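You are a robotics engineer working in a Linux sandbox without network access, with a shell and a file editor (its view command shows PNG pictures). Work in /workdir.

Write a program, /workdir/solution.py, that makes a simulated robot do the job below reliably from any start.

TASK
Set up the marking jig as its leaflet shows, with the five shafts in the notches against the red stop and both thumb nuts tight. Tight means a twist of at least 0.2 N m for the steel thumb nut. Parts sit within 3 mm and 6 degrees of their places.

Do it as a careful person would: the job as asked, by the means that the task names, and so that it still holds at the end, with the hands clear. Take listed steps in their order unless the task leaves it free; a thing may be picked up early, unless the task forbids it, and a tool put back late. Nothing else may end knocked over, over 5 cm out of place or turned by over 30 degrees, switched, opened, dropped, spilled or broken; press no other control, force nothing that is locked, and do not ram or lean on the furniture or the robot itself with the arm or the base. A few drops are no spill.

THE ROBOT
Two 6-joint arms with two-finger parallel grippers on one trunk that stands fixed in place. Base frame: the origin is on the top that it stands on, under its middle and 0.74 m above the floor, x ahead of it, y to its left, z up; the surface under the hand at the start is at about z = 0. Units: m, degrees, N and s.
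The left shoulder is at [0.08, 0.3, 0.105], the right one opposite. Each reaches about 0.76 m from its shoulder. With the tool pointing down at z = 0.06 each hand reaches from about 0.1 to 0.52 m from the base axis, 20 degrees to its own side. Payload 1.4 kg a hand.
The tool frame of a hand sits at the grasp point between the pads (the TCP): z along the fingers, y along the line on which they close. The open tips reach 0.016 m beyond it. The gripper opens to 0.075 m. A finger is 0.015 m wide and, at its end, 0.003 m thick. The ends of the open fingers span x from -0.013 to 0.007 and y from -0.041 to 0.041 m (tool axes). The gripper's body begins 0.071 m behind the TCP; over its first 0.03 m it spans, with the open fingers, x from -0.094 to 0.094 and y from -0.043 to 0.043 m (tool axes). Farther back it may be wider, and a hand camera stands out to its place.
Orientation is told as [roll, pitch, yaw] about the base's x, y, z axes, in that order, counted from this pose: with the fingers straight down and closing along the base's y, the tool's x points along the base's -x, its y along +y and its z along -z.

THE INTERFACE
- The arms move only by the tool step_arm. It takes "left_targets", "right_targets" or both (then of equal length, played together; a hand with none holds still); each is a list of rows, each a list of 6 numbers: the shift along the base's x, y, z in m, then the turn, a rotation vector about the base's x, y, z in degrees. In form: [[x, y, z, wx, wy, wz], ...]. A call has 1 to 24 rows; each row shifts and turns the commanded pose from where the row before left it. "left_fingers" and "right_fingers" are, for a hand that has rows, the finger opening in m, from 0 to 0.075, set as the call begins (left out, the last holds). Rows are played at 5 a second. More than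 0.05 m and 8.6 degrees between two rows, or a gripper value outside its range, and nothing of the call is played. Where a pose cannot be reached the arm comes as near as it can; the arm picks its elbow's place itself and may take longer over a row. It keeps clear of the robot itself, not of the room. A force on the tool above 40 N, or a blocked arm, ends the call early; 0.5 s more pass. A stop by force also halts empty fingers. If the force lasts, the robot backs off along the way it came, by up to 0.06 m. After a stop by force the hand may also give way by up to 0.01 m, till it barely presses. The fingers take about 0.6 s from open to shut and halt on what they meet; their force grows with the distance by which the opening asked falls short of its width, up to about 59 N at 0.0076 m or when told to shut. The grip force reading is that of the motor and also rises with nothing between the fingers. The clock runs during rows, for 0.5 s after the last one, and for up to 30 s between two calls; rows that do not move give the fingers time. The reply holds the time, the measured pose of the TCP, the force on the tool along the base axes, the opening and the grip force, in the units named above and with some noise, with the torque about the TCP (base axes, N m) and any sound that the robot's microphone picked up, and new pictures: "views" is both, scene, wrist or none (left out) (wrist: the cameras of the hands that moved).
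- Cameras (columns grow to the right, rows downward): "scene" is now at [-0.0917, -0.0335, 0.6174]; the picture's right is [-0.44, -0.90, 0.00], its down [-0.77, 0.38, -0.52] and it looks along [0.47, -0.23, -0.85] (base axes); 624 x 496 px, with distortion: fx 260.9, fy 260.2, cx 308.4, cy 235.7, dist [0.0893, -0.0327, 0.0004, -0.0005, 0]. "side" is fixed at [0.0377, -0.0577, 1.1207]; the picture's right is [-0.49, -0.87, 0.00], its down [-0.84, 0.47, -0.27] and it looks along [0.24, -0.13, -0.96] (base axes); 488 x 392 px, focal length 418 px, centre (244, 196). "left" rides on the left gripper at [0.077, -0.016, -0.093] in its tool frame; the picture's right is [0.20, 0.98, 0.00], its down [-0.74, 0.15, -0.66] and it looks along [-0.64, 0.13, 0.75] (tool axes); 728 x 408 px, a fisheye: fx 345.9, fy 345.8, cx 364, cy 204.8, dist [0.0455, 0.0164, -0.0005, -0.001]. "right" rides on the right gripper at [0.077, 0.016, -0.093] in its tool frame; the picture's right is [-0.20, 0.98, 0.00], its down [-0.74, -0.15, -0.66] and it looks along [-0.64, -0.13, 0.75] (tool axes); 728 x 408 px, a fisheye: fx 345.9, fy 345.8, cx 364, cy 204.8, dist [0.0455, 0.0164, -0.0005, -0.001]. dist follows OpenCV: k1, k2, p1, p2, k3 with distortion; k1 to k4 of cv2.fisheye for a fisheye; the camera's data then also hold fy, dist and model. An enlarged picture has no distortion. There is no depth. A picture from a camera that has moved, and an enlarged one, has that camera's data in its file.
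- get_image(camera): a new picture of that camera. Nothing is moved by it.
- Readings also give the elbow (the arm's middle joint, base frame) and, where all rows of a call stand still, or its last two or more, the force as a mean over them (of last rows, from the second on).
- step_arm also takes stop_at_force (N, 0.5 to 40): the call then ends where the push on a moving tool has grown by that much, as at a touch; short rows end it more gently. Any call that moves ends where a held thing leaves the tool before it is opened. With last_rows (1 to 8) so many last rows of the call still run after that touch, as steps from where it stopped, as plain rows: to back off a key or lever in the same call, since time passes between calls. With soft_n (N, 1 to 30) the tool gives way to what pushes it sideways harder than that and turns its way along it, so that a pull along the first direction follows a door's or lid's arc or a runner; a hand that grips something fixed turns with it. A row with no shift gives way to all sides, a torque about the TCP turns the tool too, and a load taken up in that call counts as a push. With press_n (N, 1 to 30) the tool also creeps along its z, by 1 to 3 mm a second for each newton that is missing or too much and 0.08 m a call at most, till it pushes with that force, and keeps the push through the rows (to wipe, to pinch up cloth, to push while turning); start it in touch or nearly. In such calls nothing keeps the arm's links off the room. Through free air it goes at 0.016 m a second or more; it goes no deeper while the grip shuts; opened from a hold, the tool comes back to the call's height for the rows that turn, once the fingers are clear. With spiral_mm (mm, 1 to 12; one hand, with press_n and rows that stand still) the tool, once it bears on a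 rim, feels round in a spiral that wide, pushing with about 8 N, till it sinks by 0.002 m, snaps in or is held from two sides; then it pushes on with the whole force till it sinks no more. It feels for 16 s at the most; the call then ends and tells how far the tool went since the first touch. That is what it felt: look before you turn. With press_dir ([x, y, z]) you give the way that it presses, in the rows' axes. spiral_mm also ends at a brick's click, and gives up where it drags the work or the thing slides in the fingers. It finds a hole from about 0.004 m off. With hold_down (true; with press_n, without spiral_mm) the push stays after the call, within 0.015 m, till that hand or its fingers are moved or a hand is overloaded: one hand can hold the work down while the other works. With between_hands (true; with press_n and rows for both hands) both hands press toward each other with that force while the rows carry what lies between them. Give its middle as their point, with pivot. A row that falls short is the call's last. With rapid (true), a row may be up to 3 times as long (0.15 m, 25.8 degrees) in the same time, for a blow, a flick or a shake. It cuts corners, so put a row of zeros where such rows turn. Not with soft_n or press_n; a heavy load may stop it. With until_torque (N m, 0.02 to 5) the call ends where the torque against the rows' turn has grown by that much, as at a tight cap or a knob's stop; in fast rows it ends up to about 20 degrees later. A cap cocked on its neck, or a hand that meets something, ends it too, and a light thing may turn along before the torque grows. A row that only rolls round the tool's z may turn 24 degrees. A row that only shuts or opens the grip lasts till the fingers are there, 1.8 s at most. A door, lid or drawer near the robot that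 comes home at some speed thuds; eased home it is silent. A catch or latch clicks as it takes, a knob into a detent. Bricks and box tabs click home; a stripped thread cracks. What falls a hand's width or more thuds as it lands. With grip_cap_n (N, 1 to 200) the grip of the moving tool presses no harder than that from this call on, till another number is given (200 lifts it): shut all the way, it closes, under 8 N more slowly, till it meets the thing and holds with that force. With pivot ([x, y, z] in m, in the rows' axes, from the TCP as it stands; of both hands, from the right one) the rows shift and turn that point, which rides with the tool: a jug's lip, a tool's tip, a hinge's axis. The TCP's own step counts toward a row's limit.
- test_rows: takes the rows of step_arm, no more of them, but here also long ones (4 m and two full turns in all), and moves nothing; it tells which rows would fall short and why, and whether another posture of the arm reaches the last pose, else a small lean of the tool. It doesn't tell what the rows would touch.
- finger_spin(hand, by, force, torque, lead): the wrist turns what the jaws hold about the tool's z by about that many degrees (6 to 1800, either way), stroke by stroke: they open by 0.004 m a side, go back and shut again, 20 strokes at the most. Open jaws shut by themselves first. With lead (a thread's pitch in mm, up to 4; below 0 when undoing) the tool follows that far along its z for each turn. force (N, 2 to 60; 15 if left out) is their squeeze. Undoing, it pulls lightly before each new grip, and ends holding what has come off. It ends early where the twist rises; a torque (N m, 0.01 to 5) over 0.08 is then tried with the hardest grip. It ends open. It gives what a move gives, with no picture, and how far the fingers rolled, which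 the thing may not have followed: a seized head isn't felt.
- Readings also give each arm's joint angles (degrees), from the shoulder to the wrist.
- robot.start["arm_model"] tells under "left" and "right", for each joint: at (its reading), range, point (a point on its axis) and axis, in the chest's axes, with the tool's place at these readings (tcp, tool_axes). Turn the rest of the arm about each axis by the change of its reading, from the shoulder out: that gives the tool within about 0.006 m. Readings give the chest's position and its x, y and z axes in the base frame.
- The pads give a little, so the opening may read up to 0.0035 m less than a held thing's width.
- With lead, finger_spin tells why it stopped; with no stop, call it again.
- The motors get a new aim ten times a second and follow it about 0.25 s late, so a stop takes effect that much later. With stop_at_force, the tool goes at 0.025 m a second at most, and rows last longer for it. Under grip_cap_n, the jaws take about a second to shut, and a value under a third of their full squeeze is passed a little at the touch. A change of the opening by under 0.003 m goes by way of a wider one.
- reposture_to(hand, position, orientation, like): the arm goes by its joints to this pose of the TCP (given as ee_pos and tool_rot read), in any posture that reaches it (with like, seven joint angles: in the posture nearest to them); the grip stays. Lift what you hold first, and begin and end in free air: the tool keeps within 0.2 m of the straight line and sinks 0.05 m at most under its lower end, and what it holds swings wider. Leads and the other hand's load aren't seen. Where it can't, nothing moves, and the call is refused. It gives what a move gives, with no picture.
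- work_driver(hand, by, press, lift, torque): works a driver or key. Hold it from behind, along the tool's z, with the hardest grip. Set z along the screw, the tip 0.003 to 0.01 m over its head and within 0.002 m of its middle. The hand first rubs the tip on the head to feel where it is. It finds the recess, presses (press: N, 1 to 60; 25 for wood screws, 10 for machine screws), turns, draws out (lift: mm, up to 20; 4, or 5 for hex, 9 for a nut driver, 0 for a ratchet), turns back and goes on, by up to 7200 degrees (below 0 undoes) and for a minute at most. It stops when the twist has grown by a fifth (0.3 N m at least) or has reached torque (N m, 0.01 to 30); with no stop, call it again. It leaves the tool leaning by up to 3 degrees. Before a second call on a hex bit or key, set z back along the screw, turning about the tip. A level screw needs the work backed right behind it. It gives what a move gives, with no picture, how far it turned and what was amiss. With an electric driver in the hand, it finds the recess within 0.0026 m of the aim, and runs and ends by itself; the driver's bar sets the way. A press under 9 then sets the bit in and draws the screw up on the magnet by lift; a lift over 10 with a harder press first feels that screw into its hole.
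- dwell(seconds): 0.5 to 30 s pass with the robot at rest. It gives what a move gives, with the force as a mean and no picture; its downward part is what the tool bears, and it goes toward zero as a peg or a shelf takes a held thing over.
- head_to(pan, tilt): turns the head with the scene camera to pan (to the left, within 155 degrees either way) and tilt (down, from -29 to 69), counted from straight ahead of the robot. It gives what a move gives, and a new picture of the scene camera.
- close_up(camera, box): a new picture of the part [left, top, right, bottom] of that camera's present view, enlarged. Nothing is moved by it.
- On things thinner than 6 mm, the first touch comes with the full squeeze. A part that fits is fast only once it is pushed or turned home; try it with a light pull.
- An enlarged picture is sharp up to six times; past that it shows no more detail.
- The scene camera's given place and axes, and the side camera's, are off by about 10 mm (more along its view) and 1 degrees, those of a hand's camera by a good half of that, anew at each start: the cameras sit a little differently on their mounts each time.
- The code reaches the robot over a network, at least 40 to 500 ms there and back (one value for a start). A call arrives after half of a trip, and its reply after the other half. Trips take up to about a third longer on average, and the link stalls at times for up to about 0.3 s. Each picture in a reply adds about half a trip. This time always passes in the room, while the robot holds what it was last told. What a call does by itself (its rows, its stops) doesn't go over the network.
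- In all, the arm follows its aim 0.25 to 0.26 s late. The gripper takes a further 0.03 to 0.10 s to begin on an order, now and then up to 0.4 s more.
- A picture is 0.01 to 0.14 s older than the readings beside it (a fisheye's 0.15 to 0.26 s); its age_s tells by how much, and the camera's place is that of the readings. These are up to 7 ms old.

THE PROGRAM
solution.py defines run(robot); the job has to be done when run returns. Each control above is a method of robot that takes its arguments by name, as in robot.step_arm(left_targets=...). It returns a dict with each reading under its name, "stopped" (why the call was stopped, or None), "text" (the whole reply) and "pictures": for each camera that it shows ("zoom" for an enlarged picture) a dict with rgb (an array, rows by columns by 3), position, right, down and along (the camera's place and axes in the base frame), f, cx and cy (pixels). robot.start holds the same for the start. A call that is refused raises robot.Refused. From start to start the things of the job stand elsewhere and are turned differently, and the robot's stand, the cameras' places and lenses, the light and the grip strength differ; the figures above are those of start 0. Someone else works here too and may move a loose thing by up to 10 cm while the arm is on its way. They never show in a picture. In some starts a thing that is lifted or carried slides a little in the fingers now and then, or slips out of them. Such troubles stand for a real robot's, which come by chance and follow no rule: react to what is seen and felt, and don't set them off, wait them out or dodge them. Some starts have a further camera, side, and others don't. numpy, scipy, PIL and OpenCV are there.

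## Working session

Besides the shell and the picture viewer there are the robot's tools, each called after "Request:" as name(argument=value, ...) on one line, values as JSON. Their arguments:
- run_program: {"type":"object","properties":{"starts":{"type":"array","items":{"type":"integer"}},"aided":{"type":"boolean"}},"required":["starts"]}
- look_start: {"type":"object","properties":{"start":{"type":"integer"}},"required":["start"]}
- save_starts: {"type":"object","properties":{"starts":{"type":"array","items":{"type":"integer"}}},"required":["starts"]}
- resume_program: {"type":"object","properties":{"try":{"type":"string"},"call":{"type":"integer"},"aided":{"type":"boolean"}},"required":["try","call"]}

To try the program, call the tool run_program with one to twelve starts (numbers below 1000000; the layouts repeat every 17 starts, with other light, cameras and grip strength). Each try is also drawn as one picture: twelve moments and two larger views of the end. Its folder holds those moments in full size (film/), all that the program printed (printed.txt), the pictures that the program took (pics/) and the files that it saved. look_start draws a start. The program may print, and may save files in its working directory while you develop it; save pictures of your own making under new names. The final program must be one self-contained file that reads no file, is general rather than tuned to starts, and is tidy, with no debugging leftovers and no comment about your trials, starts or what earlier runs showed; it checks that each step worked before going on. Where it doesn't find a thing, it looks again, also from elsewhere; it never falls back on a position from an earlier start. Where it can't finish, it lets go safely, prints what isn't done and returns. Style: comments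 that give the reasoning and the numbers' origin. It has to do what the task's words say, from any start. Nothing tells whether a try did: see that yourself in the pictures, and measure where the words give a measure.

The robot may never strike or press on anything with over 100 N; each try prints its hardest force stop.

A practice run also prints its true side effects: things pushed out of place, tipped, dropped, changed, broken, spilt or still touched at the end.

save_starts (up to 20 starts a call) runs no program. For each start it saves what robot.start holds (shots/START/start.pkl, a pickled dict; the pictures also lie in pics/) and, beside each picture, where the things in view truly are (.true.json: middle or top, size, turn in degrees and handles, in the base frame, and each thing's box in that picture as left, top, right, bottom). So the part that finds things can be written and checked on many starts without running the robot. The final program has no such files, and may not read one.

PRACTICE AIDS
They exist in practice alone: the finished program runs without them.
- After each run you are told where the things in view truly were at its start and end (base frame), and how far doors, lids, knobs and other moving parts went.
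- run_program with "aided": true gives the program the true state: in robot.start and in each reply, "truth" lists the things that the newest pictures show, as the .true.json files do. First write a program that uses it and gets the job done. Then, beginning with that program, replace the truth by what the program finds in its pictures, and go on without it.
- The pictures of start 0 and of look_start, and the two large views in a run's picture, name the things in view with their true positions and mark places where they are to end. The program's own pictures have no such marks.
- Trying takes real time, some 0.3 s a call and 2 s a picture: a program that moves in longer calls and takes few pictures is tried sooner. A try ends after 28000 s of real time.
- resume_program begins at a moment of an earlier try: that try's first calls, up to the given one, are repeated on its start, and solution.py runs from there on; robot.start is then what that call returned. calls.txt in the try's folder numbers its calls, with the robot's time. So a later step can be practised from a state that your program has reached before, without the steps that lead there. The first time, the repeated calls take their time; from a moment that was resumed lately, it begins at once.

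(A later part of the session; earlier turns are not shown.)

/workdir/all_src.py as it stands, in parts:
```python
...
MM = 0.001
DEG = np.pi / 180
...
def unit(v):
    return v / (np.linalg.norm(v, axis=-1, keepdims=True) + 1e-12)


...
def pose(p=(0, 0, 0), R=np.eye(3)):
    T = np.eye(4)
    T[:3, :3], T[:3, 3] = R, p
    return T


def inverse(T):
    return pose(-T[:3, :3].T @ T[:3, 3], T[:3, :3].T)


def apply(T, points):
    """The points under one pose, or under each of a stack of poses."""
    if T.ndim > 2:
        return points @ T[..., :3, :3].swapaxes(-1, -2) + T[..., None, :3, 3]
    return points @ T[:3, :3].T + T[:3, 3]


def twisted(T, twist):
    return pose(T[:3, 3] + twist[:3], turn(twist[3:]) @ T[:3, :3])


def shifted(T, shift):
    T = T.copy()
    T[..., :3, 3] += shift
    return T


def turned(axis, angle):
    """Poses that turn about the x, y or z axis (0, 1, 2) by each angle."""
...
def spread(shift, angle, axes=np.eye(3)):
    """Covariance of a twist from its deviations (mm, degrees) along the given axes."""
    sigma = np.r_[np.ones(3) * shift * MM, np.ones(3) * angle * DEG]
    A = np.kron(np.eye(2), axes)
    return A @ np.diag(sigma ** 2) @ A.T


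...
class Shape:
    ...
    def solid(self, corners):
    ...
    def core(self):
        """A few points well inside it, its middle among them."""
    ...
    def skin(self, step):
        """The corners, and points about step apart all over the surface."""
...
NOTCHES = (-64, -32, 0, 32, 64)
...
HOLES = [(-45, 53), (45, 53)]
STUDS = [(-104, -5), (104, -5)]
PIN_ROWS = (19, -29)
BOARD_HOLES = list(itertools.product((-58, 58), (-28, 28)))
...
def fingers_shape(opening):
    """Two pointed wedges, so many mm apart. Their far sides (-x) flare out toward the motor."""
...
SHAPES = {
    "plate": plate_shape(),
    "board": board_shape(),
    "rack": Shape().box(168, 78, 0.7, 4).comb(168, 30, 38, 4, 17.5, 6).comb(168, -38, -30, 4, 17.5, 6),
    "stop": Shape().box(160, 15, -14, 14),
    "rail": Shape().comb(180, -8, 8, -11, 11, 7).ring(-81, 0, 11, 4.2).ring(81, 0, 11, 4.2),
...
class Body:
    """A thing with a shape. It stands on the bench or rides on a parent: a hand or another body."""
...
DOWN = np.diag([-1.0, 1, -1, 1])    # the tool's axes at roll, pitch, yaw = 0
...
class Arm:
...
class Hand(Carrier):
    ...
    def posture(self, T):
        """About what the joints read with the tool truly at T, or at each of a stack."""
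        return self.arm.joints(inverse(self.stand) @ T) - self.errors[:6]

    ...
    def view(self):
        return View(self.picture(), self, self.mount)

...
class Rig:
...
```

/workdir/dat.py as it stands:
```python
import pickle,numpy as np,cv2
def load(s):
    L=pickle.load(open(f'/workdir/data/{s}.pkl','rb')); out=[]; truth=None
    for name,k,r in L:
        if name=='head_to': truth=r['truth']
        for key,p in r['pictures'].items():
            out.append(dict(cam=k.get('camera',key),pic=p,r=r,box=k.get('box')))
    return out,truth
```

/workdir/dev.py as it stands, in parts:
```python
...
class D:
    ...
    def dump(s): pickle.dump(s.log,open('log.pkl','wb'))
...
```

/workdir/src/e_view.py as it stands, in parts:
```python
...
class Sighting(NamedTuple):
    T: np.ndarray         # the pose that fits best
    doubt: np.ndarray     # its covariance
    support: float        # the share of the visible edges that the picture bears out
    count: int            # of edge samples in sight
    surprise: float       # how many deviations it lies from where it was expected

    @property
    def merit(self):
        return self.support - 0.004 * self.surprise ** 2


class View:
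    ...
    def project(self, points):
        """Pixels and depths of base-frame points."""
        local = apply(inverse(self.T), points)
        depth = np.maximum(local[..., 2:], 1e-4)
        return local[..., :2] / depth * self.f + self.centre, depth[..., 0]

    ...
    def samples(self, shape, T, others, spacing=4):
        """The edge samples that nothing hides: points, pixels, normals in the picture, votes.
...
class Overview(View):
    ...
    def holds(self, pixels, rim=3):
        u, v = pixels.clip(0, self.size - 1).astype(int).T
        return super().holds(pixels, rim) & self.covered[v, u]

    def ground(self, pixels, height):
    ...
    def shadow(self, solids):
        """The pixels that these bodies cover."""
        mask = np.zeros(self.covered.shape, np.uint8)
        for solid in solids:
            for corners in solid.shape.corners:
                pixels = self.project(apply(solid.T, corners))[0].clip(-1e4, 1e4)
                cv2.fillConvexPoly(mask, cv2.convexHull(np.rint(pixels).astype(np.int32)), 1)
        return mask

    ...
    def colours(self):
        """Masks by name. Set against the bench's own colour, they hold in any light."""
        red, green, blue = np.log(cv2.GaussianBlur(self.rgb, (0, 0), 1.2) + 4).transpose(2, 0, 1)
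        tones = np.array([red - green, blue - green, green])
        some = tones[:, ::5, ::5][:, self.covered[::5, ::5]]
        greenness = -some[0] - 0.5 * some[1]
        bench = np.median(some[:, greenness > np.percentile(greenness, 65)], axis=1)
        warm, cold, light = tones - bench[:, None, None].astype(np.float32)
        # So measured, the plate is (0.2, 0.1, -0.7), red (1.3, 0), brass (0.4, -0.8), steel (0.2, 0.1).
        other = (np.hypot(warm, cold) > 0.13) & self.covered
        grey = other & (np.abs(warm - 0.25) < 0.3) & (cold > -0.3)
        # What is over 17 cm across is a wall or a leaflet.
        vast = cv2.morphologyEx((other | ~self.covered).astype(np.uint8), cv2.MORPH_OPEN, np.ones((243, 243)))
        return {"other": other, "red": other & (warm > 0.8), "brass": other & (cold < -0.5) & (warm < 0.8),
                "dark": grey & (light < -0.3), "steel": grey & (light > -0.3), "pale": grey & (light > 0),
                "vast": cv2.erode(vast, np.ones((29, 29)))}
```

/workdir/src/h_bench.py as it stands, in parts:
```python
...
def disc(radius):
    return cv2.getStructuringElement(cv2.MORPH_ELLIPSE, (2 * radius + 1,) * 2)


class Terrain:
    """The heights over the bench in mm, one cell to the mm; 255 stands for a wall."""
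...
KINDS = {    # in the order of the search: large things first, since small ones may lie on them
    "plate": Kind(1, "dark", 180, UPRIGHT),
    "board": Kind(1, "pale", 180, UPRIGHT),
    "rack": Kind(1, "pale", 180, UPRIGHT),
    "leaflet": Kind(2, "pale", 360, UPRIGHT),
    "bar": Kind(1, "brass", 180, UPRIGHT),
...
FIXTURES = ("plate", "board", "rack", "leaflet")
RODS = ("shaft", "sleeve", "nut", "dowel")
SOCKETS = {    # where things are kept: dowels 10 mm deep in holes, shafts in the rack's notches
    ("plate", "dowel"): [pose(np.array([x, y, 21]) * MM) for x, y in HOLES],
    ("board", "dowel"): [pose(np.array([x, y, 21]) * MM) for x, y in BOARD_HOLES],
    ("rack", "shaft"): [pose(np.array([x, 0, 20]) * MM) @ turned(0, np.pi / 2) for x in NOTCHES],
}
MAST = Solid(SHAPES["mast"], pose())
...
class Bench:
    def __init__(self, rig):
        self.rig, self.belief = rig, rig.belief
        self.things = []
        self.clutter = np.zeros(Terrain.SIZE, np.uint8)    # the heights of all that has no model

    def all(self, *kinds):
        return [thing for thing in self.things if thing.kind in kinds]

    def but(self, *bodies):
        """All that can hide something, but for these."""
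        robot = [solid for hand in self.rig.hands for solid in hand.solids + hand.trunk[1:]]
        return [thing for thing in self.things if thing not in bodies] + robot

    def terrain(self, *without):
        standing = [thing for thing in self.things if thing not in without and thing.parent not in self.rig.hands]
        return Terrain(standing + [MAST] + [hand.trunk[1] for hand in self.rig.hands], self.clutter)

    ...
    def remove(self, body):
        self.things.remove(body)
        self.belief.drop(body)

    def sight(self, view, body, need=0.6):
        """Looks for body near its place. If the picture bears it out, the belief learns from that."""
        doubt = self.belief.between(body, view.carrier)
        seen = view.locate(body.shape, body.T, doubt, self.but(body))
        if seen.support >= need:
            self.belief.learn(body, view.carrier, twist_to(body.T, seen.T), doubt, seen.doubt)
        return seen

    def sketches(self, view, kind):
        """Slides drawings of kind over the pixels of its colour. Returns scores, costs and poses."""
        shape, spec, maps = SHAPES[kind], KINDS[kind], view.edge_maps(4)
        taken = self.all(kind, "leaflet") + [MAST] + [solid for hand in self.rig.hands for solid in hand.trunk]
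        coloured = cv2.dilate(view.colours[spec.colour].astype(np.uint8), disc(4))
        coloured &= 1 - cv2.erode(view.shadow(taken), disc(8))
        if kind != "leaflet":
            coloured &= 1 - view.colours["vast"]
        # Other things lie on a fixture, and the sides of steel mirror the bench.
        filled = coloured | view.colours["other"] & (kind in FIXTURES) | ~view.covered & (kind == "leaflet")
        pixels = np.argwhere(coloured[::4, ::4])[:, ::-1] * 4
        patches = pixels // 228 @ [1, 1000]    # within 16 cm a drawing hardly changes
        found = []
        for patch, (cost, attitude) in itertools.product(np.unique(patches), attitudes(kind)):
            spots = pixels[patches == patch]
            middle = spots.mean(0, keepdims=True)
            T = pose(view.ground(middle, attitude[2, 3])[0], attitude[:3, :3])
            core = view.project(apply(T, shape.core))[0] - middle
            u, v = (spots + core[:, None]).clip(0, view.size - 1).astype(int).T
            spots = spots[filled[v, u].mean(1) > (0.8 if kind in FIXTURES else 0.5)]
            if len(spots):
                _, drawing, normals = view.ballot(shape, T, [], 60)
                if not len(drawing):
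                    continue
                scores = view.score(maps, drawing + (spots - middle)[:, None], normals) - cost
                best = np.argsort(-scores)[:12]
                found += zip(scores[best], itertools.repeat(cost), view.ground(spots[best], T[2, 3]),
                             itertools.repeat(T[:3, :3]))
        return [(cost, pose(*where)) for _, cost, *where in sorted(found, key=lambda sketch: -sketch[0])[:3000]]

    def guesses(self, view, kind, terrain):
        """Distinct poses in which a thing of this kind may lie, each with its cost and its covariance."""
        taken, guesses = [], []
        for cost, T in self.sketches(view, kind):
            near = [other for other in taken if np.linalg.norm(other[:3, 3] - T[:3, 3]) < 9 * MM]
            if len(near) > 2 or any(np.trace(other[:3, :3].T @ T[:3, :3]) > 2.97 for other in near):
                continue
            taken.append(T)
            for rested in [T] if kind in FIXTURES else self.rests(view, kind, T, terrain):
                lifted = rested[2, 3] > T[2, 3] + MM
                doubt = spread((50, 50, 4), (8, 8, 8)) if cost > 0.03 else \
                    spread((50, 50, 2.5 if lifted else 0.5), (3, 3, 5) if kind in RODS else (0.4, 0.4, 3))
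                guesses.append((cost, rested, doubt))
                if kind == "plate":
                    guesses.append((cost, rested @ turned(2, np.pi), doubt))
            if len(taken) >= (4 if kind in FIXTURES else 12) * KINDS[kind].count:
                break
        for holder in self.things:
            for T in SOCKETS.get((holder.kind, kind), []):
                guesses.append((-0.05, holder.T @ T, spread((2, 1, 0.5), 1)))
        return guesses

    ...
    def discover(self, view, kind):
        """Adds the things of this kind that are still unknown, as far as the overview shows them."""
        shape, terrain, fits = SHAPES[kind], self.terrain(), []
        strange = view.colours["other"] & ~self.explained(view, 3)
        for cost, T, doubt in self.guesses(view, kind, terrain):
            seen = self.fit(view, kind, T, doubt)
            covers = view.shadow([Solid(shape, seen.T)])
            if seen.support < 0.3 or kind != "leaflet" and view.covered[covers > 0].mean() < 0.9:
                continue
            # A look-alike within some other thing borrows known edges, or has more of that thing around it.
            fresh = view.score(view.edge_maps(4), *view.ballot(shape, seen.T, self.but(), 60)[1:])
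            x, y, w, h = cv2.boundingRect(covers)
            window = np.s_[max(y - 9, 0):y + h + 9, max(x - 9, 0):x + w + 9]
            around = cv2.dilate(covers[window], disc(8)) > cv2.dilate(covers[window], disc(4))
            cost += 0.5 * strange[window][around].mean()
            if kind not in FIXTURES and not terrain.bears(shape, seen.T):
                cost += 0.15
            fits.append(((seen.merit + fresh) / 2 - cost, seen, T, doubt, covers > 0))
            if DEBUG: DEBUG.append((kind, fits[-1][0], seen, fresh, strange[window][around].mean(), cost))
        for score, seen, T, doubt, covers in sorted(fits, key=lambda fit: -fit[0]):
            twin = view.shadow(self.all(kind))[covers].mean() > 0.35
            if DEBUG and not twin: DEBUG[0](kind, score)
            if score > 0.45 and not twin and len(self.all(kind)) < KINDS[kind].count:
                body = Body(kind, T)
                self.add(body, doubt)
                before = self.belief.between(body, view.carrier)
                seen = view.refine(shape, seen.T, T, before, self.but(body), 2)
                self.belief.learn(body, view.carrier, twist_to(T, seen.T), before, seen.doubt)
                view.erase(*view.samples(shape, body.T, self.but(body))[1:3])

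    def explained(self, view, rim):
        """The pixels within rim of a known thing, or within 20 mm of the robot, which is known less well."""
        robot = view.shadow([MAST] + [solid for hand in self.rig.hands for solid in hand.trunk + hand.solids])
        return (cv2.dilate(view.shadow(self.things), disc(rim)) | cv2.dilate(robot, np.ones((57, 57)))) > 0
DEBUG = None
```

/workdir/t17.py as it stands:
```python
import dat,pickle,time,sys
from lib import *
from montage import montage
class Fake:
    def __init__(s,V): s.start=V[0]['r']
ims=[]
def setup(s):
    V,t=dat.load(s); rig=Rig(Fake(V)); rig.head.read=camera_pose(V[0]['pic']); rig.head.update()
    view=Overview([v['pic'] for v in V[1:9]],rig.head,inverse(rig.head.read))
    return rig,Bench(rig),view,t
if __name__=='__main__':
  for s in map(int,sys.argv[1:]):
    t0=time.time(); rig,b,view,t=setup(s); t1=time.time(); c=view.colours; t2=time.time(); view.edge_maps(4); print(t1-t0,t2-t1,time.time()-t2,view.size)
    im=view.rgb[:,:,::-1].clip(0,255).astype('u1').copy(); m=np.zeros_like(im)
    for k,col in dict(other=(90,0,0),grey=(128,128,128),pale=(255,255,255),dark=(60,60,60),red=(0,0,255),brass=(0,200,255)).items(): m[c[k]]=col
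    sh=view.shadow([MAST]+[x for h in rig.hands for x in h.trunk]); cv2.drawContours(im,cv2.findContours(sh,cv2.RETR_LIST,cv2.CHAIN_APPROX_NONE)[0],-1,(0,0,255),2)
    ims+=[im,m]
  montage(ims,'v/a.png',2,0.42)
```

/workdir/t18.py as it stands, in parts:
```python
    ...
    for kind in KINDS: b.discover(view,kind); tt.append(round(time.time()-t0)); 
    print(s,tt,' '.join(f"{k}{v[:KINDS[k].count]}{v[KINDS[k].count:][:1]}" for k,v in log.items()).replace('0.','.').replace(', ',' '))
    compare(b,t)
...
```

```bash
cd /workdir && python3 - <<'E'
p='src/e_view.py'; s=open(p).read()
s=s.replace("cv2.morphologyEx((other | ~self.covered).astype(np.uint8), cv2.MORPH_OPEN, np.ones((243, 243)))","cv2.morphologyEx(other.astype(np.uint8), cv2.MORPH_OPEN, np.ones((243, 243)))")
s=s.replace('''        u, v = pixels.clip(0, self.size - 1).astype(int).T
        return super().holds(pixels, rim) & self.covered[v, u]
''','''        return super().holds(pixels, rim) & self.read(self.covered, pixels)

    def read(self, mask, pixels):
        u, v = np.moveaxis(pixels.clip(0, self.size - 1).astype(int), -1, 0)
        return mask[v, u]
''')
open(p,'w').write(s)
p='src/h_bench.py'; s=open(p).read()
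s=s.replace('''            u, v = (spots + core[:, None]).clip(0, view.size - 1).astype(int).T
            spots = spots[filled[v, u].mean(1) > (0.8 if kind in FIXTURES else 0.5)]
''','''            spots = spots[view.read(filled, spots + core[:, None]).mean(0) > (0.8 if kind in FIXTURES else 0.5)]
''')
s=s.replace('''        taken = self.all(kind, "leaflet") + [MAST] + [solid for hand in self.rig.hands for solid in hand.trunk]
        coloured = cv2.dilate(view.colours[spec.colour].astype(np.uint8), disc(4))
        coloured &= 1 - cv2.erode(view.shadow(taken), disc(8))
        if kind != "leaflet":
            coloured &= 1 - view.colours["vast"]
''','''        coloured = cv2.dilate(view.colours[spec.colour].astype(np.uint8), disc(4))
        coloured &= 1 - cv2.erode(view.shadow(self.all(kind) + self.robot), disc(8))
        if kind != "leaflet":    # a small thing can lean against the foot of a wall or a leaflet
            coloured &= 1 - cv2.erode(view.colours["vast"] | view.shadow(self.all("leaflet")), np.ones((81, 81)))
''')
s=s.replace('''                lifted = rested[2, 3] > T[2, 3] + MM
                doubt = spread((50, 50, 4), (8, 8, 8)) if cost > 0.03 else \\
                    spread((50, 50, 2.5 if lifted else 0.5), (3, 3, 5) if kind in RODS else (0.4, 0.4, 3))
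''','''                if cost > 0.03:    # it leans on something
                    doubt = spread((50, 50, 4), 8)
                else:
                    doubt = spread((50, 50, 1 if rested[2, 3] > T[2, 3] else 0.5),
                                   (3, 3, 5) if kind in RODS else (0.4, 0.4, 3))
''')
s=s.replace('''    ("rack", "shaft"):''','''    ("board", "nut"): [pose(np.array([x, y, 23.5]) * MM) for x, y in BOARD_HOLES + [(0, -28), (0, 28)]],
    ("board", "sleeve"): [pose(np.array([x, y, 29.5]) * MM) for x, y in BOARD_HOLES + [(0, -28), (0, 28)]],
    ("rack", "shaft"):''').replace("dowels 10 mm deep in holes, shafts in the rack's notches","10 mm deep in holes, over pegs, in the rack's notches")
s=s.replace("guesses.append((-0.05, holder.T @ T, spread((2, 1, 0.5), 1)))","guesses.append((-0.03, holder.T @ T, spread((1.5, 1, 0.5), 1)))")
s=s.replace('''            cost += 0.5 * strange[window][around].mean()
''','''            cost += 0.5 * strange[window][around].mean()
            cost += 0.15 * (1 - seen.count / len(view.samples(shape, seen.T, [])[0]))    # for what is hidden
            cost += 0.2 * any(kind == named and np.linalg.norm(place - seen.T[:3, 3]) < 12 * MM
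                              for named, place in self.mistakes)
''')
a=s.index("    def explained(")
s=s[:a]+'''    def explained(self, view, rim):
        """The pixels within rim of a known thing, or within 20 mm of the robot, which is known less well."""
        robot = cv2.dilate(view.shadow(self.robot), np.ones((57, 57)))
        return (cv2.dilate(view.shadow(self.things), disc(rim)) | robot) > 0

    def survey(self, view, kinds=KINDS):
        """Checks what is known against an overview, and seeks in it what is missing."""
        for kind in kinds:
            gone = []
            for thing in self.all(kind):
                if thing.parent not in self.rig.hands:
                    # What sits on the plate is partly hidden, and was seen from near when it was set.
                    need = 0.25 if thing.parent else 0.5
                    seen = self.sight(view, thing, max(need, 0.5))
                    if seen.support < need and seen.count > 30:
                        gone.append(thing)
                        self.remove(thing)
            riders = [thing for thing in self.things if thing.parent in gone]
            self.things = [thing for thing in self.things if thing not in riders]
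            if len(self.all(kind)) < KINDS[kind].count:
                self.discover(view, kind)
            for rider in riders:
                if self.all(kind):
                    rider.parent = self.all(kind)[0]
                    self.things.append(rider)
                else:
                    self.belief.drop(rider)

    def chart(self, view):
        """Maps all that is not bench and has no model, as high as it could be and still look like this."""
        other = cv2.dilate(view.colours["other"].astype(np.uint8), disc(3)) | ~view.covered
        strange = (view.colours["other"] & ~self.explained(view, 6)).astype(np.uint8)
        strange = cv2.morphologyEx(strange, cv2.MORPH_OPEN, disc(3))
        cells = np.moveaxis(np.indices((*Terrain.SIZE // 5, 1)), 0, -1)[:, :, 0]
        points = (5 * cells + [2, 2, 0]) * MM + [*Terrain.CORNER, 0]
        heights, standing = np.zeros(cells.shape[:2], np.uint8), None
        for z in range(0, 260, 10):
            pixels = view.project(points + z * MM * Z)[0]
            if z <= 20:    # the sides of a low steel thing do not show, only its top
                heights[view.read(strange, pixels) > 0] = 35
            standing = view.read(strange, pixels) if z == 0 else standing & view.read(other, pixels)
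            heights[standing > 0] = min(max(z + 10, 35), 255)
        self.clutter = cv2.dilate(np.kron(heights, np.ones((5, 5), np.uint8)), disc(4))
DEBUG = None
'''
s=s.replace('''    def but(self, *bodies):''','''    @property
    def robot(self):
        return [MAST] + [solid for hand in self.rig.hands for solid in hand.trunk + hand.solids]

    def but(self, *bodies):''')
s=s.replace('''        self.things = []
''','''        self.things = []
        self.mistakes = []    # kinds and places of what a near look did not bear out
''')
open(p,'w').write(s)
p='src/e_view.py'; s=open(p).read()
s=s.replace('"vast": cv2.erode(vast, np.ones((29, 29)))}','"vast": vast}')
open(p,'w').write(s)
p='t18.py'; s=open(p).read()
s=s.replace("    print(s,tt,","    b.chart(view); view.__dict__.pop('colours'); pickle.dump(([(x.kind,x.T) for x in b.things],b.clutter),open(f'data/b{s}.pkl','wb')); print(s,tt,")
open(p,'w').write(s)
E
cat > src/i_plan.py <<'E'


# ---------------------------------------------------------------------------
# Planning: which hand takes a part, how, and whether it has to be put down on
# the way, to turn it over or to pass it to the other hand.
# ---------------------------------------------------------------------------

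class Grip(NamedTuple):
    width: float     # mm
    spots: list      # the point of the part (x, z) that is held, the point of the pad (x, z) on it, the cost


DEEP, TIP = (-1, 8), (1, 12)
GRIPS = {
    "dowel": Grip(8, [((0, 10), DEEP, 0), ((0, 12), TIP, 0.4), ((0, 10), (1, 13.5), 1)]),
    "sleeve": Grip(18, [((0, 7), DEEP, 0), ((0, 5), (-1, 9.5), 0.1), ((0, 7), TIP, 0.5)]),
    "nut": Grip(26, [((0, 4), (0, 9), 0), ((0, 3), (0, 11.5), 0.3), ((0, 2), (3, 11.5), 0.5),
                     ((0, 2), (-2, 12), 0.5)]),
    "shaft": Grip(12, [((0, along), (1, depth), (along / 30) ** 2 + 0.2 * (depth - 11.5))
                       for along in (0, 12, 24, 36) for depth in (11.5, 13)]),
    # A long part that is held off its middle tries to turn in the pads.
    "stop": Grip(15, [((along, 3), DEEP, (along / 25) ** 2) for along in (0, -15, 15, -30, 30)]),
    "rail": Grip(16, [((along, height), DEEP, (along / 25) ** 2 + 0.1 * (height + 0.5))
                      for along in (0, -16, 16, -32, 32) for height in (-0.5, 2.5)]),
    "bar": Grip(20, [((along, height), (1, 11.5), (along / 25) ** 2 + 0.3 * height)
                     for along in (0, -15, 15, -30, 30) for height in (0, 2)]),
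}
GAP = 5    # mm between a pad and the part, as the fingers come and go


@functools.cache
def holds(kind):
    """The tool's poses in a part's frame, their costs, and the turns that leave the part as it is."""
    poses, costs = [], []
    for angle, ((x, z), (u, w), cost) in itertools.product(np.arange(-180, 180, 8), GRIPS[kind].spots):
        poses.append(pose((x * MM, 0, z * MM)) @ turned(1, (angle + 4) * DEG) @ DOWN @ pose((-u * MM, 0, -w * MM)))
        costs.append(cost)
    turns = turned(2, np.arange(0, 360, 15 if kind in RODS else 180) * DEG)
    if kind not in ("nut", "rail"):
        turns = np.concatenate([turns, turns @ turned(0, np.pi)])
    return np.array(poses), np.array(costs), turns


@functools.cache
def hand_points(opening):
    return np.vstack([fingers_shape(opening).skin(5 * MM), SHAPES["palm"].skin(16 * MM),
                      SHAPES["camera"].skin(16 * MM)])


def levelled(kind, T):
    """A rod is the same after any turn about its axis: this turns its y level."""
    return T @ turned(2, np.arctan2(T[2, 1], T[2, 0])) if kind in RODS else T


class Leg(NamedTuple):
    cost: float
    hand: Hand
    part: Body
    grip: np.ndarray      # the tool's pose in the part's frame
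    goal: np.ndarray      # the part's pose when it is let go
    last: bool            # whether that is its seat


class Planner:
    LEG = 2.0    # what one more leg costs, where a lean of 40 degrees costs 1

    def __init__(self, bench, part):
        self.bench, self.part, self.kind, self.hands = bench, part, part.kind, bench.rig.hands
        self.terrain = bench.terrain(part)

    def rate(self, hand, tools, rise):
        """The cost of each pose of the tool; it must be reached from rise above."""
        costs, width = np.full(len(tools), np.inf), GRIPS[self.kind].width
        # The fingers come straight down, so they must close nearly level.
        some = np.flatnonzero((tools[:, 2, 2] < -np.cos(46 * DEG)) & (np.abs(tools[:, 2, 1]) < np.sin(18 * DEG)))
        q, above = hand.posture(tools[some]), hand.posture(shifted(tools[some], rise * Z))
        leeway = np.minimum(Arm.leeway(q), Arm.leeway(above))
        costs[some] = ((np.arccos(-tools[some, 2, 2].clip(-1, 1)) / (40 * DEG)) ** 2 + 8 * tools[some, 2, 1] ** 2
                       + 0.6 * np.maximum(1 - leeway / (8 * DEG), 0) ** 2 + 0.05 * q[:, 5] ** 2)
        costs[some[leeway < 0]] = np.inf
        corners = np.vstack([fingers_shape(width).hull, SHAPES["palm"].hull, SHAPES["camera"].hull])
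        some = np.flatnonzero(costs < np.inf)
        costs[some[self.terrain.room(apply(tools[some], corners), 2).min(1) < 0.9 * MM]] = np.inf
        some = np.flatnonzero(costs < np.inf)
        points = apply(tools[some], hand_points(width + 2 * GAP))
        for margin, cost in ((12, 0.2), (6, 0.8), (2, np.inf)):
            tight = self.terrain.room(points, margin).min(1) < 0.9 * MM
            some, points = some[tight], points[tight]
            costs[some] += cost
        return costs

    def options(self, T, rise):
        """For each hand and hold, the least cost of holding the part at T, and the tool's pose for that."""
        poses, _, turns = holds(self.kind)
        tools = levelled(self.kind, T) @ turns[:, None] @ poses
        costs = np.array([self.rate(hand, tools.reshape(-1, 4, 4), rise).reshape(tools.shape[:2])
                          for hand in self.hands])
        return costs.min(1), tools[costs.argmin(1), np.arange(len(poses))]

    def stations(self):
        """Free places on the bench: the pose in which the part is let go, and that in which it ends."""
        free = cv2.distanceTransform((self.bench.terrain().maps[0] == 0).astype(np.uint8), cv2.DIST_L2, 5)
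        spots = np.array([(x, y, 0) for x in np.arange(0.1, 0.5, 0.01) for y in np.arange(-0.55, 0.5, 0.01)])
        radii = np.array([np.linalg.norm(spots - hand.arm.base, axis=1) for hand in self.hands])
        awkward = np.maximum(np.abs(radii - 0.33) - 0.1, 0)
        room = np.minimum(free[tuple(self.terrain.cells(spots))] * MM, 0.07)
        chosen = []
        for merit in (room - awkward.max(0), room - awkward[0], room - awkward[1]) * 2:
            for spot in chosen:
                merit = np.where(np.linalg.norm(spots - spot, axis=1) < 0.06, -1, merit)
            chosen.append(spots[merit.argmax()])
        shape = self.part.shape
        for spot, (tilt, ends) in itertools.product(chosen, RESTS.get(self.kind, [(0, 0)])):
            round_ = self.kind in RODS and tilt % 180 == 0
            for heading in [0] if round_ else range(0, 360 if self.kind == "nut" else 180, 30):
                pair = [turned(2, heading * DEG) @ turned(1, angle * DEG) for angle in (tilt, ends)]
                pair = [shifted(T, spot - apply(T, shape.hull)[:, 2].min() * Z) for T in pair]
                if self.terrain.room(apply(pair[0], shape.skin(6 * MM)), 12).min() > -MM:
                    yield pair

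    def leg(self, picks, drops, onward, last):
        """The best first leg to one of drops, from where it costs onward to the end."""
        totals = picks[0] + holds(self.kind)[1] + np.array([costs for costs, _ in drops]) + onward[:, None, None]
        drop, side, hold = np.unravel_index(totals.argmin(), totals.shape)
        grip = inverse(self.part.T) @ picks[1][side, hold]
        return Leg(totals.min(), self.hands[side], self.part, grip, drops[drop][1][side, hold] @ inverse(grip), last)

    @functools.cached_property
    def picks(self):
        return self.options(self.part.T, 25 * MM)

    def direct(self, seat, rise):
        return self.leg(self.picks, [self.options(seat, rise)], np.zeros(1), True)

    def roundabout(self, seat, rise):
        """The first leg of the cheapest way over up to three stations; with no seat, of the way to any."""
        stations = list(self.stations()) if self.picks[0].min() < np.inf else []
        if not stations:
            return Leg(np.inf, None, self.part, None, None, False)
        drops = [self.options(T, 15 * MM) for T, _ in stations]
        onward = np.zeros(len(stations))
        if seat is not None:
            again = np.array([drop[0] if np.allclose(T, ends) else self.options(ends, 25 * MM)[0]
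                              for drop, (T, ends) in zip(drops, stations)]) + holds(self.kind)[1] + self.LEG
            between = np.array([(again + costs).min((1, 2)) for costs, _ in drops]).T
            onward = (again + self.options(seat, rise)[0]).min((1, 2))
            for _ in range(2):
                onward = np.minimum(onward, (between + onward).min(1))
        return self.leg(self.picks, drops, onward, False)


# The tilts at which a rod may be let go, and at which it then ends. A nut's centre of mass lies 2.5 mm
# off its middle, toward the head: it rights itself from 32 degrees and stays on its rim from 73 to 118.
RESTS = {"dowel": [(0, 0), (90, 90)], "sleeve": [(0, 0), (90, 90)], "shaft": [(90, 90)],
         "nut": [(0, 0), (18, 0), (104, 90), (180, 180)]}


class Seat(NamedTuple):
    kind: str
    T: np.ndarray     # in the plate's frame
    travel: float     # how far the part goes straight down after it first meets the jig


def seats(kind, places, height, travel, attitude=np.eye(4)):
    return [Seat(kind, pose(np.array([x, y, height]) * MM) @ attitude, travel * MM) for x, y in places]


STEPS = [    # the leaflet's steps 2 to 8; step 1, the plate, is in place
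    seats("dowel", HOLES, 21, 10),
    seats("stop", [(0, 53)], 28, 24),
    seats("rail", [(0, y) for y in PIN_ROWS], 25, 13),
    seats("sleeve", STUDS, 29.5, 52),
    seats("shaft", [(x, -4.5) for x in NOTCHES], 37.5, 6, turned(0, np.pi / 2)),
    seats("bar", [(0, -5)], 51, 21),
    seats("nut", STUDS, 73.5, 2),
]
E
sed -i 's/np.arange(-180, 180, 8), GRIPS/np.arange(-180, 180, 7.5), GRIPS/; s/turned(1, (angle + 4) \* DEG)/turned(1, angle * DEG)/' src/i_plan.py
cat > t19.py <<'E'
import dat,pickle,time,sys
from lib import *
from t17 import Fake
def bench(s):
    V,t=dat.load(s); rig=Rig(Fake(V)); b=Bench(rig); L,b.clutter=pickle.load(open(f'data/b{s}.pkl','rb'))
    for k,T in L: b.things.append(Body(k,T))
    return b
def tilt(T): return round(np.degrees(np.arccos(np.clip(abs(T[2,2]),0,1))))
if __name__=='__main__':
  for s in map(int,sys.argv[1:]):
    b=bench(s); plate=b.all('plate')[0]; out=[]; t0=time.time()
    for step in STEPS:
      for seat in step:
        T=plate.T@seat.T; P=[Planner(b,x) for x in b.all(seat.kind) if x.parent is None]; txt=seat.kind+':'
        for n in range(5):
            leg=min((p.direct(T,seat.travel+.008) for p in P),key=lambda l:l.cost)
            if leg.cost>4: leg=min([leg]+[p.roundabout(T,seat.travel+.008) for p in P],key=lambda l:l.cost)
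            if leg.cost==np.inf: txt+=f' FAIL(pick {[round(p.picks[0].min(),1) for p in P]} seat {P[0].options(T,seat.travel+.008)[0].min():.1f})'; break
            txt+=f" {leg.hand.name[0]}{leg.cost:.1f}({tilt(leg.part.T@leg.grip)},{tilt(leg.goal@leg.grip)})"
            if leg.last: break
            G=leg.goal; a=round(np.degrees(np.arccos(np.clip(G[2,2],-1,1)))); e=dict(RESTS.get(seat.kind,[])).get(a,a); txt+=f'>{a}@{G[0,3]:.2f},{G[1,3]:.2f}'
            if e!=a: G=twisted(G,np.r_[0,0,0,unit(np.cross(Z,G[:3,2]))*(e-a)*DEG]); G[2,3]-=apply(G,leg.part.shape.hull)[:,2].min()
            leg.part.T=G; P=[Planner(b,leg.part)]
        leg.part.parent=plate; leg.part.T=T; out.append(txt)
    print(s,round(time.time()-t0),' | '.join(out),flush=True)
E
(OMP_NUM_THREADS=1 python3 t18.py 0 1 2 3 4 5 6 7 > o1.txt 2>&1 & OMP_NUM_THREADS=1 python3 t18.py 8 9 10 11 12 13 14 15 16 > o2.txt 2>&1; wait); cat o1.txt o2.txt | sed 's/\[[0-9, ]*, \([0-9]*\)\] plate.*shaft\[/\1s shaft[/'
```

```text
Still running in the background as job /tmp/bash_jobs.1000/26782dada032 (pid 2921).
```

```bash
cd /workdir && (OMP_NUM_THREADS=1 timeout 550 python3 t19.py 0 1 2 3 4 5 6 7 > o1.txt 2>&1 & OMP_NUM_THREADS=1 timeout 550 python3 t19.py 8 9 10 11 12 13 14 15 16 > o2.txt 2>&1; wait); cat o1.txt o2.txt
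```

```text
0 7 dowel: r0.2(1,0) | dowel: r0.5(15,15) | stop: r0.1(0,0) | rail: r0.3(0,0) | rail: r0.1(0,0) | sleeve: r0.3(8,8) | sleeve: r0.2(1,0) | shaft: r0.2(4,0) | shaft: r0.2(1,0) | shaft: r0.2(1,0) | shaft: r0.3(2,0) | shaft: l2.7(13,21) | bar: r0.2(0,0) | nut: r0.0(1,0) | nut: r0.2(1,0)
1 5 dowel: l0.3(8,7) | dowel: l0.1(7,7) | stop: r0.1(1,0) | rail: r0.2(1,0) | rail: l0.1(0,0) | sleeve: r1.4(30,30) | sleeve: l0.4(8,8) | shaft: l0.5(16,15) | shaft: l0.3(9,8) | shaft: l0.5(2,0) | shaft: l0.2(2,0) | shaft: l4.1(15,0)>90@0.32,0.46 l0.2(0,0) | bar: r0.1(8,7) | nut: l0.6(20,22) | nut: l0.0(1,0)
2 24 dowel: l0.5(15,15) | dowel: l2.1(37,37) | stop: r0.1(0,0) | rail: r0.3(0,0) | rail: r0.1(0,0) | sleeve: r0.3(1,0) | sleeve: l3.6(45,45) | shaft: r0.2(0,0) | shaft: r0.5(2,0) | shaft: r0.5(1,0) | shaft: r0.3(1,0) | shaft: l3.1(20,23)>90@0.12,0.07 r0.2(0,0) | bar: r0.1(0,0) | nut: r0.1(6,7) | nut: r9.7(3,0)>180@0.12,-0.07 r7.3(38,38)>104@0.16,-0.54 r3.0(45,45)
3 3 dowel: l0.0(0,0) | dowel: l0.0(1,0) | stop: r0.2(8,8) | rail: r0.4(8,8) | rail: r0.6(1,0) | sleeve: l0.2(1,0) | sleeve: l0.4(8,7) | shaft: l0.2(4,0) | shaft: l0.4(1,0) | shaft: l0.4(2,0) | shaft: l0.5(2,0) | shaft: l3.6(12,30) | bar: r0.7(7,8) | nut: l0.0(0,0) | nut: l2.0(17,45)
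4 3 dowel: l0.0(0,0) | dowel: FAIL(pick [np.float64(0.2)] seat 0.0) | stop: r0.1(0,0) | rail: l0.2(0,0) | rail: r0.1(0,0) | sleeve: l0.2(0,0) | sleeve: l0.2(1,0) | shaft: l0.2(2,0) | shaft: l0.4(1,0) | shaft: l0.4(1,0) | shaft: l0.2(1,0) | shaft: l5.3(16,15)>90@0.13,-0.08 r0.2(0,0) | bar: l0.1(0,0) | nut: l0.0(0,0) | nut: l1.4(30,30)
Traceback (most recent call last):
  File "/workdir/t19.py", line 11, in <module>
    b=bench(s); plate=b.all('plate')[0]; out=[]; t0=time.time()
                      ~~~~~~~~~~~~~~^^^
IndexError: list index out of range
8 [6, 9, 15, 18, 19, 20, 32, 40, 40, 48, 50] plate[.77][] board[.89][.43] rack[.52][] leaflet[.95 .86][] bar[.78][] stop[.84][] rail[.84 .6][] shaft[.83 .81 .8 .79 .77][.54] sleeve[.95 .94][.47] nut[.83 .81][.58] dowel[.8 .75][.55]
    rail [ 399. -673.   11.] [30.18 11.54  0.13] 19 17 dowel: l0.0(0,0) | dowel: l0.0(0,0) | stop: r0.0(0,0) | rail: r0.2(0,0) | rail: r0.0(0,0) | sleeve: l0.2(0,0) | sleeve: r0.3(8,8) | shaft: l0.2(1,0) | shaft: l0.2(2,0) | shaft: l0.3(2,0) | shaft: l0.3(0,0) | shaft: l0.3(1,0) | bar: r0.0(0,0) | nut: l0.0(2,0) | nut: l7.5(38,38)>104@0.38,0.00 r2.9(45,45)
10 11 dowel: l0.0(1,0) | dowel: l0.3(8,8) | stop: r0.1(1,0) | rail: r0.3(1,0) | rail: l0.0(0,0) | sleeve: l0.2(0,0) | sleeve: r0.3(8,7) | shaft: l0.3(2,7) | shaft: l0.5(1,0) | shaft: r0.5(1,0) | shaft: r0.3(2,0) | shaft: FAIL(pick [np.float64(inf)] seat 0.2) | bar: r0.1(0,0) | nut: l0.0(2,0) | nut: r7.4(37,38)>104@0.10,-0.54 r3.0(45,45)
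11 3 dowel: l0.3(8,7) | dowel: FAIL(pick [np.float64(inf)] seat 0.0) | stop: r0.1(0,0) | rail: r0.3(0,0) | rail: r0.1(0,0) | sleeve: r0.3(8,7) | sleeve: l3.5(38,37) | shaft: r0.2(0,0) | shaft: r0.2(4,0) | shaft: r0.5(1,0) | shaft: r0.5(1,0) | shaft: r0.3(9,7) | bar: r0.1(0,0) | nut: l0.1(6,7) | nut: r0.5(14,15)
12 4 dowel: l0.0(0,0) | dowel: l0.0(0,0) | stop: r0.1(0,0) | rail: r0.2(0,0) | rail: r0.1(0,0) | sleeve: l0.2(0,0) | sleeve: l1.0(23,22) | shaft: l0.3(4,0) | shaft: l0.4(1,0) | shaft: l0.4(1,0) | shaft: l0.2(1,0) | shaft: FAIL(pick [np.float64(inf)] seat 0.2) | bar: l1.0(15,15) | nut: l0.0(2,0) | nut: l0.1(6,8)
Traceback (most recent call last):
  File "/workdir/t19.py", line 16, in <module>
    leg=min((p.direct(T,seat.travel+.008) for p in P),key=lambda l:l.cost)
ValueError: min() iterable argument is empty
.03  13.72] 0 0
14 [9, 16, 26, 30, 31, 32, 50, 62, 63, 77, 80] plate[.84][] board[.84][.33] rack[.65][] leaflet[.95 .8][] bar[.76][] stop[.84][] rail[.81 .8][] shaft[.79 .78 .75 .74 .67][.51] sleeve[.95 .94][.47] nut[.86 .62][.54] dowel[.8 .77][.5]
    dowel [417. 176.  21.] [-4.15 -1.54  9.93] 10 0
    nut [398.  23.  12.] [-0.76 -0.78  2.6 ] 146 65
15 [7, 9, 14, 17, 18, 18, 30, 39, 40, 51, 53] plate[.81][] board[.86][.42] rack[.6][] leaflet[.95 .76][] bar[.81][] stop[.88][] rail[.81 .79][] shaft[.81 .8 .8 .77 .77][.51] sleeve[.95 .94][.43] nut[.86 .84][.51] dowel[.7 .67][.55]
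16 [7, 11, 19, 23, 23, 24, 40, 56, 57, 72, 75] plate[.83][] board[.85][] rack[.58][] leaflet[.94][] bar[.82][] stop[.84][] rail[.89 .87][] shaft[.85 .8 .77 .74 .74][.45] sleeve[.93 .64][.31] nut[.9 .79][.54] dowel[.85 .79][.54]
```

```bash
cd /workdir; pgrep -af t1[89]; (OMP_NUM_THREADS=1 timeout 560 python3 t18.py 0 1 2 3 4 5 6 7 > s1.txt 2>&1 & OMP_NUM_THREADS=1 timeout 560 python3 t18.py 8 9 10 11 12 13 14 15 16 > s2.txt 2>&1; wait); cat s1.txt s2.txt | sed 's/\[[0-9, ]*, \([0-9]*\)\] plate\(\[[.0-9]*\]\).*shaft\[/\1s \2 shaft[/'
```

```text
0 46s [.84] shaft[.89 .88 .79 .79 .79][.53] sleeve[.95 .95][.49] nut[.88 .81][.54] dowel[.86 .8][.47]
1 56s [.74] shaft[.78 .74 .7 .67 .67][.44] sleeve[.94 .91][.3] nut[.88 .78][.46] dowel[.82 .77][.48]
2 60s [.83] shaft[.86 .81 .8 .77 .75][.51] sleeve[.92 .88][.42] nut[.86 .85][.54] dowel[.73 .7][.46]
3 57s [.81] shaft[.83 .74 .74 .74 .67][.48] sleeve[.91 .86][.24] nut[.81 .81][.46] dowel[.86 .79][.5]
4 49s [.81] shaft[.88 .77 .76 .7 .69][.51] sleeve[.94 .81][] nut[.85 .74][.54] dowel[.85 .8][.58]
    dowel [453. 405.  21.] [ 6.58  5.89 -4.05] 96 0
5 50s [.1] shaft[.87 .81 .79 .79 .64][.53] sleeve[.94 .93][.47] nut[.78 .59][.47] dowel[.82 .78][.51]
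    ('plate', 'MISSING')
    nut [512. -56.  15.] [ 5.08 -0.44 -5.07] 122 122
6 50s [.85] shaft[.81 .81 .78 .7 .67][.55] sleeve[.91 .91][.48] nut[.83 .83][.52] dowel[.81 .79][.47]
    dowel [371. 164.  21.] [-3.98 -0.96  9.93] 10 0
    shaft [284. 258.   9.] [-0.31 -0.41  1.51] 3 24
7 48s [.82] shaft[.92 .88 .81 .79 .75][.53] sleeve[.95 .94][.42] nut[.86 .82][.55] dowel[.82 .74][.45]
8 46s [.77] shaft[.83 .81 .8 .79 .77][.54] sleeve[.95 .94][.47] nut[.83 .81][.58] dowel[.8 .75][.55]
    rail [ 399. -673.   11.] [30.18 11.54  0.13] 1 0
9 51s [.82] shaft[.89 .82 .81 .74 .73][.45] sleeve[.93 .91][.31] nut[.82 .75][.5] dowel[.85 .78][.46]
10 73s [.83] shaft[.89 .83 .82 .77 .77][.57] sleeve[.96 .95][.46] nut[.84 .83][.56] dowel[.84 .81][.46]
11 63s [.83] shaft[.82 .81 .77 .76 .71][.57] sleeve[.94 .92][.43] nut[.87 .81][.54] dowel[.75 .73][.71]
    dowel [436. 159.  21.] [-56.07  -1.08  -0.3 ] 1 0
12 45s [.82] shaft[.89 .85 .82 .79 .76][.4] sleeve[.94 .94][] nut[.88 .85][.53] dowel[.85 .83][.51]
    shaft [204. 460.   6.] [-0.28 -0.46 -0.03] 1 97
13 59s [.78] shaft[.9 .89 .85 .82 .69][.58] sleeve[.93 .9][.46] nut[.48 .47][.37] dowel[.38 .36][.34]
    ('dowel', 'MISSING')
    ('dowel', 'MISSING')
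    shaft [132. 122.   6.] [ 0.21 -0.61 -0.01] 3 44
    nut [308.  -32.   23.5] [ 4.47 96.16 -0.29] 0 0
    nut [385.  -90.    9.5] [-16.   160.03  13.72] 0 0
14 62s [.84] shaft[.79 .78 .75 .74 .67][.51] sleeve[.95 .94][.47] nut[.86 .62][.54] dowel[.8 .77][.5]
    dowel [417. 176.  21.] [-4.15 -1.54  9.93] 10 0
    nut [398.  23.  12.] [-0.76 -0.78  2.6 ] 146 65
15 42s [.81] shaft[.81 .8 .8 .77 .77][.51] sleeve[.95 .94][.43] nut[.86 .84][.51] dowel[.7 .67][.55]
16 48s [.83] shaft[.85 .8 .77 .74 .74][.45] sleeve[.93 .64][.31] nut[.9 .79][.54] dowel[.85 .79][.54]
```

```bash
cd /workdir && python3 - <<'E'
p='src/e_view.py'; s=open(p).read()
s=s.replace('''                pixels = self.project(apply(solid.T, corners))[0].clip(-1e4, 1e4)
                cv2.fillConvexPoly(mask, cv2.convexHull(np.rint(pixels).astype(np.int32)), 1)
''','''                pixels, depths = self.project(apply(solid.T, corners))
                if depths.min() > 0.01:
                    cv2.fillConvexPoly(mask, cv2.convexHull(np.rint(pixels).astype(np.int32)), 1)
''')
open(p,'w').write(s)
p='src/h_bench.py'; s=open(p).read()
s=s.replace("guesses.append((-0.03, holder.T @ T,","guesses.append((-0.12 if kind == \"dowel\" else -0.03, holder.T @ T,")
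open(p,'w').write(s)
E
(K=dowel OMP_NUM_THREADS=1 timeout 560 python3 t18.py 4 5 6 > s1.txt 2>&1 & K=dowel OMP_NUM_THREADS=1 timeout 560 python3 t18.py 14 13 11 > s2.txt 2>&1; wait); cat s1.txt s2.txt | sed 's/\[[0-9, ]*, \([0-9]*\)\] plate\(\[[.0-9]*\]\).*shaft\[/\1s \2 shaft[/' | awk '/^dowel/{n++; if(n<=5)print; next}{n=0; print}'
```

```text
4 58s [.81] shaft[.88 .77 .76 .7 .69][.51] sleeve[.94 .81][] nut[.85 .74][.54] dowel[.94 .87][.58]
dowel [389.11 411.2   20.61] [ 0.01 -0.    1.  ] [ 0.94  0.86  0.92  0.   -0.06  0.33] 24
dowel [444.41 419.92  20.43] [0. 0. 1.] [ 0.87  0.74  0.9   0.   -0.05  0.46] 27
dowel [451.04 425.23  16.9 ] [ 0.78  0.62 -0.12] [0.8  0.75 0.87 0.   0.01 2.33] 46
dowel [392.49 414.26  19.91] [ 0.75  0.64 -0.16] [0.79 0.77 0.88 0.   0.02 3.  ] 44
dowel [394.1  415.67  17.92] [ 0.75  0.65 -0.15] [0.79 0.77 0.88 0.   0.02 2.92] 44
5 52s [.1] shaft[.87 .81 .79 .79 .64][.53] sleeve[.94 .93][.47] nut[.78 .59][.47] dowel[.91 .87][.58]
    ('plate', 'MISSING')
    nut [512. -56.  15.] [ 5.08 -0.44 -5.07] 122 122
dowel [400.17  43.11  21.1 ] [ 0.   -0.01  1.  ] [ 0.91  0.82  0.87  0.   -0.07  0.86] 25
dowel [455.77  42.5   20.93] [ 0.   -0.01  1.  ] [ 0.87  0.76  0.85  0.   -0.06  0.62] 23
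dowel [396.83 -73.24  20.7 ] [ 0. -0.  1.] [ 0.58  0.38  0.64  0.   -0.07  0.53] 24
dowel [ 650.66 -294.86    4.  ] [-0.08  1.    0.05] [0.51 0.73 0.92 0.62 0.32 1.06] 41
dowel [ 650.37 -288.04    4.04] [ 0.06  1.   -0.05] [0.4  0.55 0.92 0.62 0.33 1.22] 41
6 38s [.85] shaft[.81 .81 .78 .7 .67][.55] sleeve[.91 .91][.48] nut[.83 .83][.52] dowel[.88 .85][.47]
    shaft [284. 258.   9.] [-0.82 -0.56  1.5 ] 3 24
dowel [420.03 161.09  20.48] [ 0.01 -0.01  1.  ] [ 0.88  0.78  0.85  0.   -0.07  0.49] 25
dowel [364.2  157.6   20.68] [ 0.01 -0.01  1.  ] [ 0.85  0.73  0.86  0.   -0.06  0.65] 26
dowel [359.37 156.07  30.93] [-0.15 -0.08  0.99] [0.81 0.8  0.87 0.   0.   3.27] 40
dowel [415.85 159.78  30.99] [-0.09 -0.05  0.99] [0.68 0.61 0.77 0.   0.   1.91] 41
dowel [379.   520.04   4.05] [-0.02  1.    0.04] [0.47 0.66 0.78 0.43 0.24 1.43] 35
14 63s [.84] shaft[.79 .78 .75 .74 .67][.51] sleeve[.95 .94][.47] nut[.86 .62][.54] dowel[.86 .83][.5]
    nut [398.  23.  12.] [-1.16 -0.8   2.6 ] 146 65
dowel [468.03 184.44  20.49] [ 0.   -0.01  1.  ] [ 0.86  0.74  0.85  0.   -0.07  0.47] 30
dowel [412.56 189.24  20.66] [ 0.01 -0.01  1.  ] [ 0.83  0.7   0.82  0.   -0.07  0.61] 28
dowel [407.25 187.36  30.94] [-0.16 -0.08  0.98] [0.8  0.79 0.85 0.   0.   3.4 ] 39
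dowel [466.44 183.91  30.03] [ 0.02 -0.01  1.  ] [0.63 0.62 0.64 0.   0.   0.46] 44
dowel [226.5  345.39   3.94] [ 0.06  1.   -0.06] [0.5  0.66 0.79 0.41 0.22 1.38] 40
13 55s [.78] shaft[.9 .89 .85 .82 .69][.58] sleeve[.93 .9][.46] nut[.48 .47][.37] dowel[.42 .4][.38]
    ('dowel', 'MISSING')
    ('dowel', 'MISSING')
    shaft [132. 122.   6.] [ 0.21 -0.61 -0.01] 3 44
    nut [308.  -32.   23.5] [ 4.47 96.16 -0.29] 0 0
    nut [385.  -90.    9.5] [-16.   160.03  13.72] 0 0
dowel [309.42  58.64  20.69] [0. 0. 1.] [ 0.42  0.7   0.08  0.   -0.03  0.33] 15
dowel [364.93  64.01  20.6 ] [0. 0. 1.] [ 0.4   0.67  0.1   0.   -0.01  0.2 ] 10
dowel [ 635.03 -257.6     3.97] [-0.84  0.55  0.04] [0.38 0.65 0.94 0.79 0.41 1.3 ] 41
dowel [ 635.88 -249.59    4.04] [-0.61  0.8  -0.02] [0.36 0.67 0.9  0.81 0.42 0.67] 39
dowel [ 620.49 -357.1     4.07] [-0.73  0.69 -0.03] [0.34 0.76 0.97 1.   0.52 0.76] 45
11 53s [.83] shaft[.82 .81 .77 .76 .71][.57] sleeve[.94 .92][.43] nut[.87 .81][.54] dowel[.84 .8][.73]
dowel [375.85 156.53  20.73] [ 0.01 -0.01  1.  ] [ 0.84  0.71  0.84  0.   -0.07  0.75] 26
dowel [431.94 158.14  20.55] [ 0.01 -0.01  1.  ] [ 0.8   0.68  0.79  0.   -0.07  0.49] 25
dowel [534.93 587.62   4.94] [ 0.11  0.99 -0.01] [0.73 0.71 0.77 0.02 0.02 0.24] 40
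dowel [532.32 435.93   5.89] [-0.06  1.    0.05] [0.65 0.72 0.69 0.09 0.05 1.23] 42
dowel [433.6   40.79  20.16] [ 0.   -0.01  1.  ] [ 0.64  0.44  0.72  0.   -0.06  1.12] 22
```

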